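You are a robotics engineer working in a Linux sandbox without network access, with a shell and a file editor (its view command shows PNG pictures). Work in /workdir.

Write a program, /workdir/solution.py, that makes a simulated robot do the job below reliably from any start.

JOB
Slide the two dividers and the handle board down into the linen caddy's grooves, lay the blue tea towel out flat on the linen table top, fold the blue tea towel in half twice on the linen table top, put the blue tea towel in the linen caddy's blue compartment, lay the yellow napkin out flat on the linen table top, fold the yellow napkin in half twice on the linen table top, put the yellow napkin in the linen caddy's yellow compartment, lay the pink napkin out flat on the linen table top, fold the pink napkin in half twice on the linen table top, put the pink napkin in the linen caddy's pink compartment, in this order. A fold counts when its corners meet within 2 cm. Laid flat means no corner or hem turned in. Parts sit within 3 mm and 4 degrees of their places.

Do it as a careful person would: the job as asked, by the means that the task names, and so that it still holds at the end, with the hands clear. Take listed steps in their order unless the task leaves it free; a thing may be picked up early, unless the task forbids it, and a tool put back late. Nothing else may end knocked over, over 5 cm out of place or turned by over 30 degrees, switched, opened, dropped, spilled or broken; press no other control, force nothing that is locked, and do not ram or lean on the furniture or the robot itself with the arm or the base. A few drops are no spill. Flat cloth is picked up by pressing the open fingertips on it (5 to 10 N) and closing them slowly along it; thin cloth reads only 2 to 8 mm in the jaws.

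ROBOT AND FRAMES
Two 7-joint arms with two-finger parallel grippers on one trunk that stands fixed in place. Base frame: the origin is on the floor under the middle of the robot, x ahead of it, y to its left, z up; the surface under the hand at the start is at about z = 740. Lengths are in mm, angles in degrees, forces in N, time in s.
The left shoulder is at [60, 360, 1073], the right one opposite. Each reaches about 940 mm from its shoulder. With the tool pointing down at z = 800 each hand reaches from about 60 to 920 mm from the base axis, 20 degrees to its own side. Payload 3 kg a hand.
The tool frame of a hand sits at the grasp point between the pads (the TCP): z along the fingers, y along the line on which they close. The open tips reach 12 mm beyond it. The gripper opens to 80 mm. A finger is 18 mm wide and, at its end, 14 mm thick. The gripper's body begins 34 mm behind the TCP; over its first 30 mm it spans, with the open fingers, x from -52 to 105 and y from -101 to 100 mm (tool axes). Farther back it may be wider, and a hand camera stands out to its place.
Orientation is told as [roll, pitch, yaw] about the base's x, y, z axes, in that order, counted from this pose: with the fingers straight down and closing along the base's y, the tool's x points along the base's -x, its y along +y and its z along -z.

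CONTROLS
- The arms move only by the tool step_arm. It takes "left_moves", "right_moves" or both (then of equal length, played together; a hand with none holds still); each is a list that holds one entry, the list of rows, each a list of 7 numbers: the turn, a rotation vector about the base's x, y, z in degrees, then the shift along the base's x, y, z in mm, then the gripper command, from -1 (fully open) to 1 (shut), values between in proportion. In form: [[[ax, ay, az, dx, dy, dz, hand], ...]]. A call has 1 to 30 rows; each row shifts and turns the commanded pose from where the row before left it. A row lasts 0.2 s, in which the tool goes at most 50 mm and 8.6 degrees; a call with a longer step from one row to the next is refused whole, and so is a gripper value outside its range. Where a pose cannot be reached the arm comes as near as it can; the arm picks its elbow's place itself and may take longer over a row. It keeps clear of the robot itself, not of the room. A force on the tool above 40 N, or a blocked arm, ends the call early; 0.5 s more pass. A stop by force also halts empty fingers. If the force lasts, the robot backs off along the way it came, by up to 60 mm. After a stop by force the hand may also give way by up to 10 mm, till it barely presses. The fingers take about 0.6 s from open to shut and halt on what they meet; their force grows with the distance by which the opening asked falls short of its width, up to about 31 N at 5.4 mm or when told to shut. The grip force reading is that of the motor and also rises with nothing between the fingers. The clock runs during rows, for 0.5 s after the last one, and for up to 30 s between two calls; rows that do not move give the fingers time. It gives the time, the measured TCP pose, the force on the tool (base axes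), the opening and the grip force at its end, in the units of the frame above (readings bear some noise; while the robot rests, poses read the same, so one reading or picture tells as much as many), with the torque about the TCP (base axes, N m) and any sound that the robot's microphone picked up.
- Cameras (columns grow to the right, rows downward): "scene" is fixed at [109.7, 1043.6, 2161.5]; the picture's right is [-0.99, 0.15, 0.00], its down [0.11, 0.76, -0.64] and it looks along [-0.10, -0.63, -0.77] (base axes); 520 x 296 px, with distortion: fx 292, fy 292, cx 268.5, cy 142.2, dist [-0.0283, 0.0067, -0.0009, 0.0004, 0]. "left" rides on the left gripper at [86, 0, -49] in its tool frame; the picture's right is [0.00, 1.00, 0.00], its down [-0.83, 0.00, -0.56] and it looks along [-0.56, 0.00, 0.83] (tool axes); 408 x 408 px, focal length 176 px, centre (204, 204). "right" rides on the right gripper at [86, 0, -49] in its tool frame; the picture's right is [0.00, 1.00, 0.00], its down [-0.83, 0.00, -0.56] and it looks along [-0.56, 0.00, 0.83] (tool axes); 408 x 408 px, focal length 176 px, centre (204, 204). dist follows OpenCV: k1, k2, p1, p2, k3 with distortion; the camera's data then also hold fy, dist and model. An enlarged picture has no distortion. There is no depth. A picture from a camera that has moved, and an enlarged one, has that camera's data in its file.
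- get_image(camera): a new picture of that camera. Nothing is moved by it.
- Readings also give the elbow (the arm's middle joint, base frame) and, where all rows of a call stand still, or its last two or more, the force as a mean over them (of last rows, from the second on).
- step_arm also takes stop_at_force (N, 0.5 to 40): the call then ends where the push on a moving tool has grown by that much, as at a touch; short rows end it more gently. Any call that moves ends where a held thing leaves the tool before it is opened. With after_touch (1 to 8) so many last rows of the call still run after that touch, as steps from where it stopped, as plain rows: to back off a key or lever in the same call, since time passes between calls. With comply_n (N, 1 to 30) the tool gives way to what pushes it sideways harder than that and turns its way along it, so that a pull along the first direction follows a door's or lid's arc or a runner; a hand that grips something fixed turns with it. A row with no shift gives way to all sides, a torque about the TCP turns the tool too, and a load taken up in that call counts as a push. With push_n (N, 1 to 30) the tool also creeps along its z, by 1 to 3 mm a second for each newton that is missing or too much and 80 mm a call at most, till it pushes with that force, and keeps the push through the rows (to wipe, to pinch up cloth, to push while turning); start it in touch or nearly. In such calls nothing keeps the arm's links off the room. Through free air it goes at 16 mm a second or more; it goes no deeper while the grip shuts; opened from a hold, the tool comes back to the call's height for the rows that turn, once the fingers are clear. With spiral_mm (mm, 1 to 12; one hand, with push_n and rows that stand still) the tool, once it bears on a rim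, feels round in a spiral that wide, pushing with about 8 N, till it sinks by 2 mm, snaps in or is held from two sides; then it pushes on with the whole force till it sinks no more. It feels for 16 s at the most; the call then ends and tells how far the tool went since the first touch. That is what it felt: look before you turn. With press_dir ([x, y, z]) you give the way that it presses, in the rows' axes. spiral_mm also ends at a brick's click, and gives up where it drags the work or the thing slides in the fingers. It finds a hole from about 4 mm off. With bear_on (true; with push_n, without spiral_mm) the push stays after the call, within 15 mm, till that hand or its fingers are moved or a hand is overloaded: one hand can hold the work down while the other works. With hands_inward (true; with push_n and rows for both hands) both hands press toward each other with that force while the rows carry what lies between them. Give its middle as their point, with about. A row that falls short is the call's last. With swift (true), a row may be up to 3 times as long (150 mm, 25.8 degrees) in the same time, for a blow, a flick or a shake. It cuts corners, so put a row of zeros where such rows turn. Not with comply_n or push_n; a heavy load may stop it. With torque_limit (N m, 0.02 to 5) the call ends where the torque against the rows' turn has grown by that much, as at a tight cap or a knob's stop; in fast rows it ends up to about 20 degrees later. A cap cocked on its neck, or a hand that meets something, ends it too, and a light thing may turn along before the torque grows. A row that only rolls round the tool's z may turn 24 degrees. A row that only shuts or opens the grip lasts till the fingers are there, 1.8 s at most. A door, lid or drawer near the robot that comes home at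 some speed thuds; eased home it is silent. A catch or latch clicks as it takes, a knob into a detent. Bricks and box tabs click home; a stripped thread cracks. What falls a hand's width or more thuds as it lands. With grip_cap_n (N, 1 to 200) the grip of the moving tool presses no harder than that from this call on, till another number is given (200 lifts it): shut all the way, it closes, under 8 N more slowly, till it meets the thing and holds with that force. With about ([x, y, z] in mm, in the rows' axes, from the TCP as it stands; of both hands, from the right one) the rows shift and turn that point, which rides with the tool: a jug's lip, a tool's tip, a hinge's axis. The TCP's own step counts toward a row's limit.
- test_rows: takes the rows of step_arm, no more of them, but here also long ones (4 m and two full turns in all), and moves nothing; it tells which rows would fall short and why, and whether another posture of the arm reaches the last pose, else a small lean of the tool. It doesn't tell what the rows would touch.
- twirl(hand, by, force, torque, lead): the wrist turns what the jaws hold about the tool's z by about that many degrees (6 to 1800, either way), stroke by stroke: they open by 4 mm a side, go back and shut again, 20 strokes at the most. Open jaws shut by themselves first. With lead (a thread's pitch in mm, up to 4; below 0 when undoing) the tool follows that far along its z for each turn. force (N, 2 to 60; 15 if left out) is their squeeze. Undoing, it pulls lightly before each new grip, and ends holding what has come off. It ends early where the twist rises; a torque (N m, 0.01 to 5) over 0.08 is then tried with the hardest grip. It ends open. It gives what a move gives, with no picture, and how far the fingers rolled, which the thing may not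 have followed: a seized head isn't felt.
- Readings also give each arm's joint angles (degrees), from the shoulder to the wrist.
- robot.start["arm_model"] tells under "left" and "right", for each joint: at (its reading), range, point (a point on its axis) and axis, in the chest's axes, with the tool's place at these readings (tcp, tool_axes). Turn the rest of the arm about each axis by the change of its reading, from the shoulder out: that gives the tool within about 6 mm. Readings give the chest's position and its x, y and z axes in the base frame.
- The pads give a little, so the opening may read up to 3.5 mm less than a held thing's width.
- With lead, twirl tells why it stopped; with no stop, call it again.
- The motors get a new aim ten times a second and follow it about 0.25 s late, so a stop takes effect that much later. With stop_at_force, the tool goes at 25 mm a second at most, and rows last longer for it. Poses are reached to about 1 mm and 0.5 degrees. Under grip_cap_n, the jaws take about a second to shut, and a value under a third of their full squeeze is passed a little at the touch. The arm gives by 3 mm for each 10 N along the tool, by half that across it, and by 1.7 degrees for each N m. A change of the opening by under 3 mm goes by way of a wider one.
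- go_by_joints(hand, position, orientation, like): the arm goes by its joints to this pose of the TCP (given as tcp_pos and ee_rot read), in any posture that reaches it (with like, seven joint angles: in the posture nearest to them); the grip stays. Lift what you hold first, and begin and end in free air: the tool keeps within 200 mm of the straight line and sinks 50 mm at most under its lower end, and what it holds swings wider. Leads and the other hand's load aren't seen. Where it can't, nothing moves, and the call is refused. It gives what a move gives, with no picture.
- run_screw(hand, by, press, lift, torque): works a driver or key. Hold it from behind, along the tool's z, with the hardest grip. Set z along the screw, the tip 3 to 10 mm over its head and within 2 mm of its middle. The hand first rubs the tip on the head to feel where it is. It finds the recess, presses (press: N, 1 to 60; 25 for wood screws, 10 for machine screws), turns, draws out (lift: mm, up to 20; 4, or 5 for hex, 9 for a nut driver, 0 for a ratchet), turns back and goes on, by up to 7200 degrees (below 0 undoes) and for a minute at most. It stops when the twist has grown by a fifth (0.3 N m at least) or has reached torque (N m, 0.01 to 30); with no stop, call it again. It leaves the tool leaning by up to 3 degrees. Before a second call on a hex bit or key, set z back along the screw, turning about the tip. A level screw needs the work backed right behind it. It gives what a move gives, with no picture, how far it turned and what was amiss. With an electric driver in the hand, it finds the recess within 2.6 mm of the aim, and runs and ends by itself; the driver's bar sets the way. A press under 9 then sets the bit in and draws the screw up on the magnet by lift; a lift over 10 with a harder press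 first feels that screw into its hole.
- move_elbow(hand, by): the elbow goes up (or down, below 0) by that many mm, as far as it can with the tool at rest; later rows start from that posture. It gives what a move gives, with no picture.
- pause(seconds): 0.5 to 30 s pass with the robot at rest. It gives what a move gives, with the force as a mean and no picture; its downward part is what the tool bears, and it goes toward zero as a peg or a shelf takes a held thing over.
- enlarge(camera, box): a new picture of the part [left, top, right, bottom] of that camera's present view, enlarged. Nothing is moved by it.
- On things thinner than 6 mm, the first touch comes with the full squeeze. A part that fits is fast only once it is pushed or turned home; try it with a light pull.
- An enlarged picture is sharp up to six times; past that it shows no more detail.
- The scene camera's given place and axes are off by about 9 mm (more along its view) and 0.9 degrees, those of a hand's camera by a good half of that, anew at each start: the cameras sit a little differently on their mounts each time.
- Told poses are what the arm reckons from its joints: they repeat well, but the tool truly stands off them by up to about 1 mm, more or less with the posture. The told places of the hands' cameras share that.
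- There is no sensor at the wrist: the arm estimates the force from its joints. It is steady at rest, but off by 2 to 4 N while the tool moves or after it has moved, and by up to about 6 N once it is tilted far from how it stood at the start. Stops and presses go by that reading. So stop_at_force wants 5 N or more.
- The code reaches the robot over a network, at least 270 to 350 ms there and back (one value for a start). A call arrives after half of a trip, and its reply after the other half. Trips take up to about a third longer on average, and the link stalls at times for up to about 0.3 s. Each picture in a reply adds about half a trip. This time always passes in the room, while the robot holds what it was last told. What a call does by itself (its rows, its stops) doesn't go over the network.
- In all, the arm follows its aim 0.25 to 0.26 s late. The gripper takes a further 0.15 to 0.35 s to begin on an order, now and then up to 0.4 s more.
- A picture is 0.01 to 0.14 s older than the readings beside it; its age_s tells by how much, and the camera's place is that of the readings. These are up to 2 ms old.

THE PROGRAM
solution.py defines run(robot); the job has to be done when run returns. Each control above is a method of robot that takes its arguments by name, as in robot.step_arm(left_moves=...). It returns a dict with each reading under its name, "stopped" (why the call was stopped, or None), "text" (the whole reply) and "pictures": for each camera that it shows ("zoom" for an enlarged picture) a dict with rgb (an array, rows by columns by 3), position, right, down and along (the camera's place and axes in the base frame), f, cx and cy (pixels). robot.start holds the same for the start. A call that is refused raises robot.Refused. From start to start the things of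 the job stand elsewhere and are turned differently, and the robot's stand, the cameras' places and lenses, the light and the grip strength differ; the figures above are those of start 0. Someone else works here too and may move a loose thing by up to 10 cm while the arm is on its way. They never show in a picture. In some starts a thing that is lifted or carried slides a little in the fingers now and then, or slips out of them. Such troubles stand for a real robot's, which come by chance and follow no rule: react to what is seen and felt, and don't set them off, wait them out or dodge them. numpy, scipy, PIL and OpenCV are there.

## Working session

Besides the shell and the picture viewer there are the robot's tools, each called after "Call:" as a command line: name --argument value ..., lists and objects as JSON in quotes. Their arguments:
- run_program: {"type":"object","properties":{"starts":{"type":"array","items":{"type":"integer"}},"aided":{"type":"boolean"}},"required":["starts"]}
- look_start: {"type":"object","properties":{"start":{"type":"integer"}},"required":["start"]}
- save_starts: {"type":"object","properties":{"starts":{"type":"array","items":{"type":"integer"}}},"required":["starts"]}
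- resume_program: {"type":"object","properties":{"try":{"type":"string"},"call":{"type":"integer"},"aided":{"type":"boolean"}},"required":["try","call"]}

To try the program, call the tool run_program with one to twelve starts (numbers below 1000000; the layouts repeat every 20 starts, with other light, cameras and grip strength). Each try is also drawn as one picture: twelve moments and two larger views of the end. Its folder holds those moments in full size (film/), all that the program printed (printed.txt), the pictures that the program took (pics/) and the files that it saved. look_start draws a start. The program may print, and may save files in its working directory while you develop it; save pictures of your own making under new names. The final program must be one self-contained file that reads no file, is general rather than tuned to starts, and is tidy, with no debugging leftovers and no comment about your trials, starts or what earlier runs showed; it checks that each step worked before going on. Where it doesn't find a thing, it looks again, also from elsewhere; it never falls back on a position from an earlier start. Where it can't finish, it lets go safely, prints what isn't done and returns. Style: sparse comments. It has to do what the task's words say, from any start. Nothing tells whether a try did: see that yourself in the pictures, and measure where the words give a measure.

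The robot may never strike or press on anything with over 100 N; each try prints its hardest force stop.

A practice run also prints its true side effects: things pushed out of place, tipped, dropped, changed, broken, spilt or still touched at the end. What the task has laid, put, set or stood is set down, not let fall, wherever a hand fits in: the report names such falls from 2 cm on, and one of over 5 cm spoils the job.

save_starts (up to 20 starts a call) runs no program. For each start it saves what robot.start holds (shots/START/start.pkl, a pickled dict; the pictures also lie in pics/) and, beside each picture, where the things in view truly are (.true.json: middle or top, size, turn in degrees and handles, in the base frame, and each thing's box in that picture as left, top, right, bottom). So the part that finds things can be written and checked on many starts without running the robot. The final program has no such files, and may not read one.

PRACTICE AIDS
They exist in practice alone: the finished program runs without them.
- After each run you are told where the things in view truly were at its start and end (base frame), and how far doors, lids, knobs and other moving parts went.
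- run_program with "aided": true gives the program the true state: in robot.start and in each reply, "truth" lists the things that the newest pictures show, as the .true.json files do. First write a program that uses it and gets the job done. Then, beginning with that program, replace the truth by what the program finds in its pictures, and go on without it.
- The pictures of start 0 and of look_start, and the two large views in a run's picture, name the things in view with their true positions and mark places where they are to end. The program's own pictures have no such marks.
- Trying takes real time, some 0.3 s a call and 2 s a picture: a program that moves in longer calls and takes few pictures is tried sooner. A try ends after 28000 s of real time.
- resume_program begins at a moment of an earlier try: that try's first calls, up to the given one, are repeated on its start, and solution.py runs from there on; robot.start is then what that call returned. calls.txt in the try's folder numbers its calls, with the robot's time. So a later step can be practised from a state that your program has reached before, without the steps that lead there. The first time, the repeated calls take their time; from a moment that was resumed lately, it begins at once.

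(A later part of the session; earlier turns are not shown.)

```bash
cd /workdir; ls; wc -l src/* exp/k*.py exp/dbg.py; cat tools/b.sh tools/build.sh
```

```text
__pycache__
dev
exp
pics
runs
shots
solution.py
src
start0
tools
view
   228 src/a_core.py
   248 src/b_view.py
   174 src/c1_caddy.py
   566 src/c2_boards.py
   738 src/d_cloth.py
    19 src/e_run.py
    52 exp/k0.py
     8 exp/k1.py
    11 exp/k2.py
    26 exp/k3.py
     1 exp/k4.py
    32 exp/k5.py
    38 exp/k6.py
    66 exp/dbg.py
  2207 total
#!/bin/sh
cd /workdir; cat src/*.py exp/dbg.py "$@" > solution.py; python3 -m py_compile solution.py
#!/bin/sh
# build.sh [experiment file]: the sources, plus the debug hooks and an experiment if given
cd /workdir
if [ -n "$1" ]; then cat src/*.py exp/dbg.py "$1" > solution.py; else cat src/*.py > solution.py; fi
python3 -m py_compile solution.py
```

```bash
cd /workdir; cat src/a_core.py src/b_view.py
```

```text
"""Fit the linen caddy's boards, then lay out, fold and stow the three cloths."""
from collections import namedtuple
from itertools import islice, product

import cv2
import numpy as np
from scipy.optimize import least_squares
from scipy.spatial.transform import Rotation

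TABLE = 740.0
TIP = 12.0
DOWN = TABLE + TIP + 2
CLEAR = TABLE + 120
HANDS = ('left', 'right')
SIDE = {'left': 1, 'right': -1}
OTHER = {'left': 'right', 'right': 'left'}
CAMERA_AT = np.array([86.0, 0.0, -49.0])
CAMERA_AXES = np.array([[0, 1, 0], [-0.827, 0, -0.562], [-0.562, 0, 0.827]]).T
SHUT = 0.0
SQUARE_ON = {h: np.array([0.0, 0.0, -90 * SIDE[h]]) for h in HANDS}

# A way point: position, (roll, pitch, yaw) and opening; None keeps the last value.
Way = namedtuple('Way', 'at turn opening', defaults=(None, None, None))


class Failed(Exception):
    """A step could not be done."""


def vec(*values):
    return np.array(values, float)


def norm(v):
    return float(np.linalg.norm(v))


def unit(v):
    return np.asarray(v, float) / max(norm(v), 1e-9)


def heading(v):
    return float(np.degrees(np.arctan2(v[1], v[0])))


def along(angle):
    return vec(np.cos(np.radians(angle)), np.sin(np.radians(angle)))


def wrap(angle, middle=0.0, period=360.0):
    return middle + (angle - middle + period / 2) % period - period / 2


def tool_axes(turn):
    return Rotation.from_euler('xyz', turn, degrees=True).as_matrix() @ np.diag([-1.0, 1.0, -1.0])


def closing_along(hand, angle):
    """The upright orientation, camera outboard, whose fingers close along this heading."""
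    return vec(0, 0, wrap(angle + 90, -80 * SIDE[hand], 180))


def leaning(turn, towards, angle):
    """This orientation with the fingers tipped towards a level direction."""
    tip = Rotation.from_rotvec(np.cross((0, 0, -1), (*towards[:2], 0)) * angle, degrees=True)
    roll, pitch, yaw = (tip * Rotation.from_euler('xyz', turn, degrees=True)).as_euler('xyz', degrees=True)
    return vec(roll, pitch, wrap(yaw, turn[2]))


def across(v):
    return vec(-v[1], v[0])


class Arms:
    """Moves the two hands through way points and keeps their latest readings."""

    def __init__(self, robot):
        self.robot = robot
        self.now = dict(robot.start)
        self.opening = {h: self.width(h) if self.width(h) > 10 else SHUT for h in HANDS}

    def at(self, hand):
        return np.array(self.now[hand + '_tcp_pos'], float)

    def turn(self, hand):
        roll, pitch, yaw = self.now[hand + '_ee_rot']
        return vec(roll, pitch, wrap(yaw, -60 * SIDE[hand]))

    def force(self, hand):
        return np.array(self.now[hand + '_force'], float)

    def width(self, hand):
        return float(self.now[hand + '_gripper_width'])

    def rows(self, ways, step, least, swing=7.5):
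        pose = {h: (self.at(h), self.turn(h)) for h in ways}
        opening = dict(self.opening)
        rows = {h: [] for h in ways}
        for points in zip(*ways.values()):
            legs, count = {}, least
            for hand, point in zip(ways, points):
                at, turn = pose[hand]
                to = at if point.at is None else np.array(point.at, float)
                to_turn = turn if point.turn is None else np.array(point.turn, float)
                if point.opening is not None:
                    opening[hand] = point.opening
                legs[hand] = (to - at, turn, to_turn - turn)
                pose[hand] = (to, to_turn)
                count = max(count, norm(to - at) / step, norm(to_turn - turn) / swing)
            count = int(np.ceil(count))
            for hand, (shift, turn, change) in legs.items():
                for i in range(count):
                    a, b = (tool_axes(turn + change * k / count) for k in (i, i + 1))
                    spin = Rotation.from_matrix(b @ a.T).as_rotvec(degrees=True)
                    grip = np.clip(1 - opening[hand] / 40, -1, 1)
                    rows[hand].append([float(v) for v in (*spin, *(shift / count), grip)])
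        return rows, opening

    def follow(self, ways, step=45.0, least=1, rest=0, **options):
        """Runs the way points; gives why the move ended early or fell short, else None."""
        rows, self.opening = self.rows(ways, step, least)
        for hand in rows:
            rows[hand] += [[0.0] * 6 + rows[hand][-1][6:]] * rest
        trouble = None
        for i in range(0, len(rows[hand]), 30):
            moves = {h + '_moves': [rows[h][i:i + 30]] for h in rows}
            reply = self.robot.step_arm(**moves, **options)
            self.now.update(reply)
            if reply['stopped']:
                return reply['stopped']
            if 'out of reach' in reply['text']:
                trouble = 'out of reach'
        return trouble

    def can(self, ways, step=1e6, swing=30.0):
        rows, _ = self.rows(ways, step, 1, swing)
        return 'fall short' not in self.robot.test_rows(**{h + '_moves': [rows[h][:30]] for h in rows})['text']

    def move(self, ways, **options):
        return self.follow({h: [way] for h, way in ways.items()}, **options)

    def rise(self, height=CLEAR):
        low = [h for h in HANDS if self.at(h)[2] < height - 10]
        if low:
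            self.move({h: Way((*self.at(h)[:2], height)) for h in low})

    def make_room(self, hand, y):
        """The way point that keeps this hand out of the way of the other one at y."""
        aside = SIDE[hand] * max(330, SIDE[hand] * y + 420)
        if SIDE[hand] * (self.at(hand)[1] - aside) > -10 and self.at(hand)[2] > 1000:
            return Way()
        return Way((420, aside, 1080), SQUARE_ON[hand], 80)

    def travel(self, ways):
        """Moves through free air; a hand without a way point makes room."""
        self.rise()
        hand, way = next(iter(ways.items()))
        return self.move({OTHER[hand]: self.make_room(OTHER[hand], way.at[1]), **ways})

    def off(self, hand, way):
        """How far the hand is from a way point, a degree counting as 2 mm."""
        twist = Rotation.from_matrix(tool_axes(way.turn) @ tool_axes(self.turn(hand)).T).magnitude()
        return norm(way.at - self.at(hand)) + 2 * np.degrees(twist)

    def unwind(self, hand):
        """Takes an empty hand's arm back to the posture it began in."""
        start = self.robot.start
        self.rise(TABLE + 300)
        try:
            self.now.update(self.robot.go_by_joints(hand=hand, position=start[hand + '_tcp_pos'],
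                                                    orientation=start[hand + '_ee_rot'], like=start[hand + '_joint angles']))
        except self.robot.Refused:
            pass

    def poise(self, hand, flare=70.0):
        """Swings the elbow of an empty hand outwards, where it is out of the other arm's way."""
        model, at, turn = self.robot.start['arm_model'][hand], self.at(hand), self.turn(hand)
        chest, shoulder = np.array(self.now['chest position']), np.array(model['point'][0])
        outward = raised(across(unit((at - chest - shoulder)[:2])), 0) * SIDE[hand]
        if abs((self.now[hand + '_elbow'] - chest - shoulder) @ outward - flare) < 45:
            return

        def misfit(angles):
            points = np.array([model['point'][3], model['tcp']], float)
            axes = np.array(model['tool_axes']).T
            for k in range(6, -1, -1):
                spin = Rotation.from_rotvec(np.multiply(model['axis'][k], angles[k] - model['at'][k]), degrees=True)
                moved = slice(int(k > 2), None)
                points[moved] = spin.apply(points[moved] - model['point'][k]) + model['point'][k]
                axes = spin.as_matrix() @ axes
            return np.r_[points[1] + chest - at, 100 * (axes - tool_axes(turn)).ravel(),
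                         0.3 * ((points[0] - shoulder) @ outward - flare), 0.02 * angles[[2, 4]]]

        low, high = np.transpose(model['range'])
        guess = np.clip(np.add(model['at'], [0] * 6 + [SIDE[hand] * turn[2]]), low + 6, high - 6)
        like = least_squares(misfit, guess, bounds=(low + 5, high - 5)).x
        try:
            self.now.update(self.robot.go_by_joints(hand=hand, position=at.tolist(), like=like.tolist(),
                                                    orientation=self.now[hand + '_ee_rot']))
        except self.robot.Refused:
            pass

    def settle(self, hand, way, within):
        """Repeats a move till the hand is this near to it."""
        for _ in range(6):
            if self.off(hand, way) < within:
                return
            self.move({hand: way})

    def shift(self, hands, by, **options):
        return self.move({h: Way(self.at(h) + by) for h in hands}, **options)

    def grip(self, hands, opening, **options):
        return self.move({h: Way(opening=opening) for h in hands}, **options)

    def release(self):
        """Sets down whatever the hands hold and takes them clear."""
        holding = [h for h in HANDS if self.opening[h] == SHUT and self.width(h) > 0.8]
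        if holding:
            self.move({h: Way((*self.at(h)[:2], DOWN)) for h in holding}, step=5, stop_at_force=6)
        self.grip(HANDS, 50)
        self.rise(TABLE + 250)

    def press(self, hands, force):
        for _ in range(3):
            self.move({h: Way() for h in hands}, least=4, push_n=force)
            if all(self.force(h)[2] > force - 2.5 for h in hands):
                return


class View:
    """A picture with its camera's pose, corrected by the mount's measured error."""

    def __init__(self, picture, mount=np.zeros(6)):
        self.rgb = picture.get('rgb')
        self.f, self.centre = float(picture['f']), vec(picture['cx'], picture['cy'])
        self.told = (np.array(picture['position'], float),
                     np.array([picture['right'], picture['down'], picture['along']], float).T)
        self.correct(mount)

    def correct(self, mount):
        position, axes = self.told
        self.position = position + axes @ mount[:3]
        self.axes = axes @ Rotation.from_rotvec(mount[3:], degrees=True).as_matrix()

    def pixel(self, points):
        local = (np.asarray(points, float) - self.position) @ self.axes
        return self.centre + self.f * local[..., :2] / np.maximum(local[..., 2:], 1e-3)

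    def ray(self, pixels):
        flat = (np.asarray(pixels, float) - self.centre) / self.f
        return np.concatenate([flat, np.ones_like(flat[..., :1])], -1) @ self.axes.T

    def ground(self, pixels, z):
        ray = self.ray(pixels)
        return self.position + ray * (z - self.position[2]) / ray[..., 2:]

    def depth(self, points):
        return (np.asarray(points, float) - self.position) @ self.axes[:, 2]

    def past_fingers(self):
        """Which pixels the hand's own fingers cannot cover."""
        rows = (np.arange(len(self.rgb)) - self.centre[1]) / self.f < 0.3
        return np.repeat(rows[:, None], self.rgb.shape[1], 1)


def sample(image, pixels):
    """The picture's values at these pixels; NaN outside it."""
    pixels = (pixels - 0.5).astype(np.float32)
    return cv2.remap(image.astype(np.float32), pixels[..., 0], pixels[..., 1], cv2.INTER_LINEAR,
                     borderMode=cv2.BORDER_CONSTANT, borderValue=(np.nan,) * 3)


class Plan:
    """A view mapped onto a level plane: rows run along x, columns along y."""

    def __init__(self, view, low, high, z, cell=1):
        self.low = np.array(low, float)
        x, y = np.meshgrid(np.arange(low[0], high[0], cell), np.arange(low[1], high[1], cell), indexing='ij')
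        self.xy = np.stack([x, y], -1)
        self.rgb = sample(view.rgb, view.pixel(np.dstack([self.xy, np.full(x.shape, z)])))
        self.seen = np.isfinite(self.rgb).all(-1)
        self.rgb = np.nan_to_num(self.rgb)

    def outline(self, mask):
        contours = cv2.findContours(mask.astype(np.uint8), cv2.RETR_EXTERNAL, cv2.CHAIN_APPROX_NONE)[0]
        return max(contours, key=cv2.contourArea)[:, 0, ::-1] + self.low if contours else None


def chroma(rgb, blur=1.2):
    logs = np.log(cv2.GaussianBlur(rgb.astype(np.float32), (0, 0), blur) + 4)
    return np.stack([logs[..., 0] - logs[..., 1], logs[..., 2] - logs[..., 1]], -1)


def ramp(values, zero, one):
    return np.clip((values - zero) / (one - zero), 0, 1)


def commonest(tints):
    """The densest tint among these."""
    counts, u, v = np.histogram2d(*tints.T, 100, [[-1, 1], [-1, 1]])
    i, j = np.unravel_index(cv2.GaussianBlur(counts, (0, 0), 1.5).argmax(), counts.shape)
    return vec(u[i] + 0.01, v[j] + 0.01)


def rim_marks(view, corners, level, reach):
    """Where the level drops across a convex body's outline: two corners and a pixel for each mark."""
    if view.depth(corners).min() < 10:
        return np.empty((0, 5))
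    pixels = view.pixel(corners)
    hull = cv2.convexHull(pixels.astype(np.float32), returnPoints=False)[:, 0]
    offsets = np.linspace(-reach, reach, 41)
    marks = []
    for i, j in zip(hull, np.roll(hull, -1)):
        count = int(np.clip(norm(corners[j] - corners[i]) / min(5, view.depth(corners).min() / 25), 6, 100))
        points = corners[i] + np.linspace(0.1, 0.9, count)[:, None] * (corners[j] - corners[i])
        outward = -across(unit(pixels[j] - pixels[i])) * view.f / view.depth(points)[:, None]
        profiles = sample(level, view.pixel(points)[:, None] + outward[:, None] * offsets[:, None])
        for pixel, out, profile in zip(view.pixel(points), outward, profiles):
            drop = profile[:-4] - profile[4:]
            k = int(np.argmax(drop))
            if np.isfinite(drop).all() and 0 < k < len(drop) - 1 and profile[:k + 1].max() - profile[k + 4:].min() > 0.45:
                weights = np.maximum(drop - 0.6 * drop[k], 0) * (np.abs(np.arange(len(drop)) - k) < 9)
                marks.append((i, j, *(pixel + out * (weights @ offsets[2:-2]) / weights.sum()), 1 / norm(out)))
    return np.array(marks).reshape(-1, 5)


def rim_gaps(view, corners, marks):
    """How far each mark lies off the outline, in mm."""
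    pixels = view.pixel(corners)
    first, second = pixels[marks[:, 0].astype(int)], pixels[marks[:, 1].astype(int)]
    way, to = second - first, marks[:, 2:4] - first
    return (way[:, 1] * to[:, 0] - way[:, 0] * to[:, 1]) / np.linalg.norm(way, axis=1) * marks[:, 4]


def fit_outlines(start, doubt, scene, reaches):
    """Adjusts the parameters until scene(parameters), a list of (view, corners, level), fits the pictures.

    Gives the parameters and the number of marks that agree with them."""
    start = found = np.array(start, float)
    for reach in reaches:
        marks = [rim_marks(*item, reach) for item in scene(found)]

        def misfit(values):
            gaps = [rim_gaps(view, corners, m) for (view, corners, _), m in zip(scene(values), marks)]
            return np.concatenate(gaps + [(values - start) / doubt * 0.3])

        found = least_squares(misfit, found, loss='soft_l1', f_scale=reach / 12, x_scale=doubt, max_nfev=40).x
    return found, int((np.abs(misfit(found)[:-len(found)]) < 0.8).sum())


def cloth_mask(plan, colour, wood):
    """Where the plan shows this cloth; tints are taken against the table's."""
    tint = chroma(plan.rgb) - wood
    near = plan.seen & (np.linalg.norm(tint, axis=-1) < 0.15)
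    if near.sum() > 2000:
        tint -= np.median(tint[near], 0)
    u, v = np.moveaxis(tint, -1, 0)
    if colour == 'yellow':
        core, rim = v + 1.3 * u < -0.36, v + 1.3 * u < -0.23
    elif colour == 'pink':
        core, rim = (v + 1.3 * u > 0.45) & (u > 0.08), (v + 1.3 * u > 0.3) & (u > -0.02)
    else:
        core, rim = (v - u > 0.85) & (v + u > -0.25), (v - u > 0.38) & (u < -0.12)
    core = cv2.morphologyEx((core & plan.seen).astype(np.uint8), cv2.MORPH_OPEN, np.ones((3, 3)))
    reach = cv2.dilate(core, cv2.getStructuringElement(cv2.MORPH_ELLIPSE, (25, 25)))
    mask = cv2.morphologyEx((rim & plan.seen & (reach > 0)).astype(np.uint8), cv2.MORPH_CLOSE, np.ones((3, 3)))
    return cv2.morphologyEx(mask, cv2.MORPH_OPEN, np.ones((3, 3)))


Corner = namedtuple('Corner', 'at inward quality index arms ends')


class Shape:
    """A cloth's outline on the table, with the points of it that look like corners."""

    def __init__(self, outline):
        closed = np.vstack([outline, outline[:1]]).astype(float)
        if cv2.contourArea(closed.astype(np.float32), True) < 0:
            closed = closed[::-1]
        closed[:-1] = sum(np.roll(closed[:-1], k, 0) for k in range(-2, 3)) / 5
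        closed[-1] = closed[0]
        length = np.r_[0, np.cumsum(np.linalg.norm(np.diff(closed, axis=0), axis=1))]
        self.points = np.stack([np.interp(np.arange(0, length[-1]), length, c) for c in closed.T], -1)
        self.contour = self.points.astype(np.float32)
        moments = cv2.moments(self.contour)
        self.area = moments['m00']
        self.middle = vec(moments['m10'], moments['m01']) / max(self.area, 1)
        self.corners = self.find_corners()

    def stretch(self, start, sense, first, last):
        return self.points[(start + sense * np.arange(first, last)) % len(self.points)]

    def depth(self, point):
        return cv2.pointPolygonTest(self.contour, (float(point[0]), float(point[1])), True)

    def straight_end(self, start, sense):
        """How far the outline runs straight from here."""
        best = 20
        for count in range(25, min(450, len(self.points) // 2), 5):
            run = self.stretch(start, sense, 3, count)
            way = unit(run[-1] - run[0])
            if np.abs((run - run[0]) @ vec(-way[1], way[0])).max() > 4 + 0.012 * count:
                break
            best = count
        return (start + sense * best) % len(self.points)

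    def find_corners(self):
        back = self.points - np.roll(self.points, 14, 0)
        ahead = np.roll(self.points, -14, 0) - self.points
        bend = np.degrees(np.arctan2(back[:, 0] * ahead[:, 1] - back[:, 1] * ahead[:, 0], (back * ahead).sum(1)))
        peak = np.max([np.roll(bend, k) for k in range(-12, 13)], 0)
        corners = []
        for i in np.flatnonzero((bend > 30) & (bend >= peak)):
            arms, anchors, rough = [], [], 0.0
            for sense in (1, -1):
                run = self.stretch(i, sense, 5, 36)
                _, spread, axes = np.linalg.svd(run - run.mean(0))
                arms.append(axes[0] * np.sign(axes[0] @ (run[-1] - run[0])))
                anchors.append(run.mean(0))
                rough = max(rough, spread[1] / np.sqrt(len(run)))
            angle = np.degrees(np.arccos(np.clip(arms[0] @ arms[1], -1, 1)))
            tip = self.points[i]
            blunt = 10.0
            if 25 < angle < 155:
                t = np.linalg.solve(np.array([arms[0], -arms[1]]).T, anchors[1] - anchors[0])
                blunt = norm(anchors[0] + t[0] * arms[0] - tip)
                if blunt < 6:
                    tip = anchors[0] + t[0] * arms[0]
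            quality = np.exp(-((angle - 90) / 18) ** 2 - (rough / 1.8) ** 2 - (blunt / 7) ** 2)
            ends = [self.straight_end(i, sense) for sense in (1, -1)]
            corners.append(Corner(tip, unit(arms[0] + arms[1]), float(quality), i, arms, ends))
        return corners


class Eyes:
    """Takes pictures with the hands' cameras."""

    def __init__(self, robot, arms):
        self.robot, self.arms = robot, arms
        self.mount = {h: np.zeros(6) for h in HANDS}
        self.wood = {}

    def go(self, hand, camera, turn):
        """Takes the hand's camera to this place."""
        way = Way(np.array(camera, float) - tool_axes(turn) @ CAMERA_AT, turn, 80)
        self.arms.travel({hand: way})
        if self.arms.off(hand, way) > 70:
            self.arms.unwind(hand)
            self.arms.travel({hand: way})

    def aim(self, hand, camera, points, yaw):
        """A close-up of these points from this place."""
        sight = unit(np.mean(points, 0) - camera)
        self.go(hand, camera, leaning(vec(0, 15, yaw), unit(sight[:2]), np.degrees(np.arccos(-sight[2]))))
        return self.close_up(hand, points)

    def whole(self, hand):
        return View(self.robot.get_image(camera=hand)['pictures'][hand], self.mount[hand])

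    def close_up(self, hand, points):
        """An enlarged picture that just holds these points."""
        axes = tool_axes(self.arms.turn(hand))
        right, down, ahead = (axes @ CAMERA_AXES).T
        guess = View(dict(position=self.arms.at(hand) + axes @ CAMERA_AT, right=right, down=down,
                          along=ahead, f=176, cx=204, cy=204), self.mount[hand])
        pixels = np.clip(guess.pixel(points), 0, 408)
        low, high = pixels.min(0), pixels.max(0)
        half = np.clip((high - low).max() / 2, 34, 204)
        middle = np.clip((low + high) / 2, half, 408 - half)
        box = [float(v) for v in (*(middle - half), *(middle + half))]
        return View(self.robot.enlarge(camera=hand, box=box)['pictures']['zoom'], self.mount[hand])

    def plan(self, hand, low, high, z=TABLE + 2):
        box = [(x, y, z) for x in (low[0], high[0]) for y in (low[1], high[1])]
        return Plan(self.close_up(hand, box), low, high, z)
```

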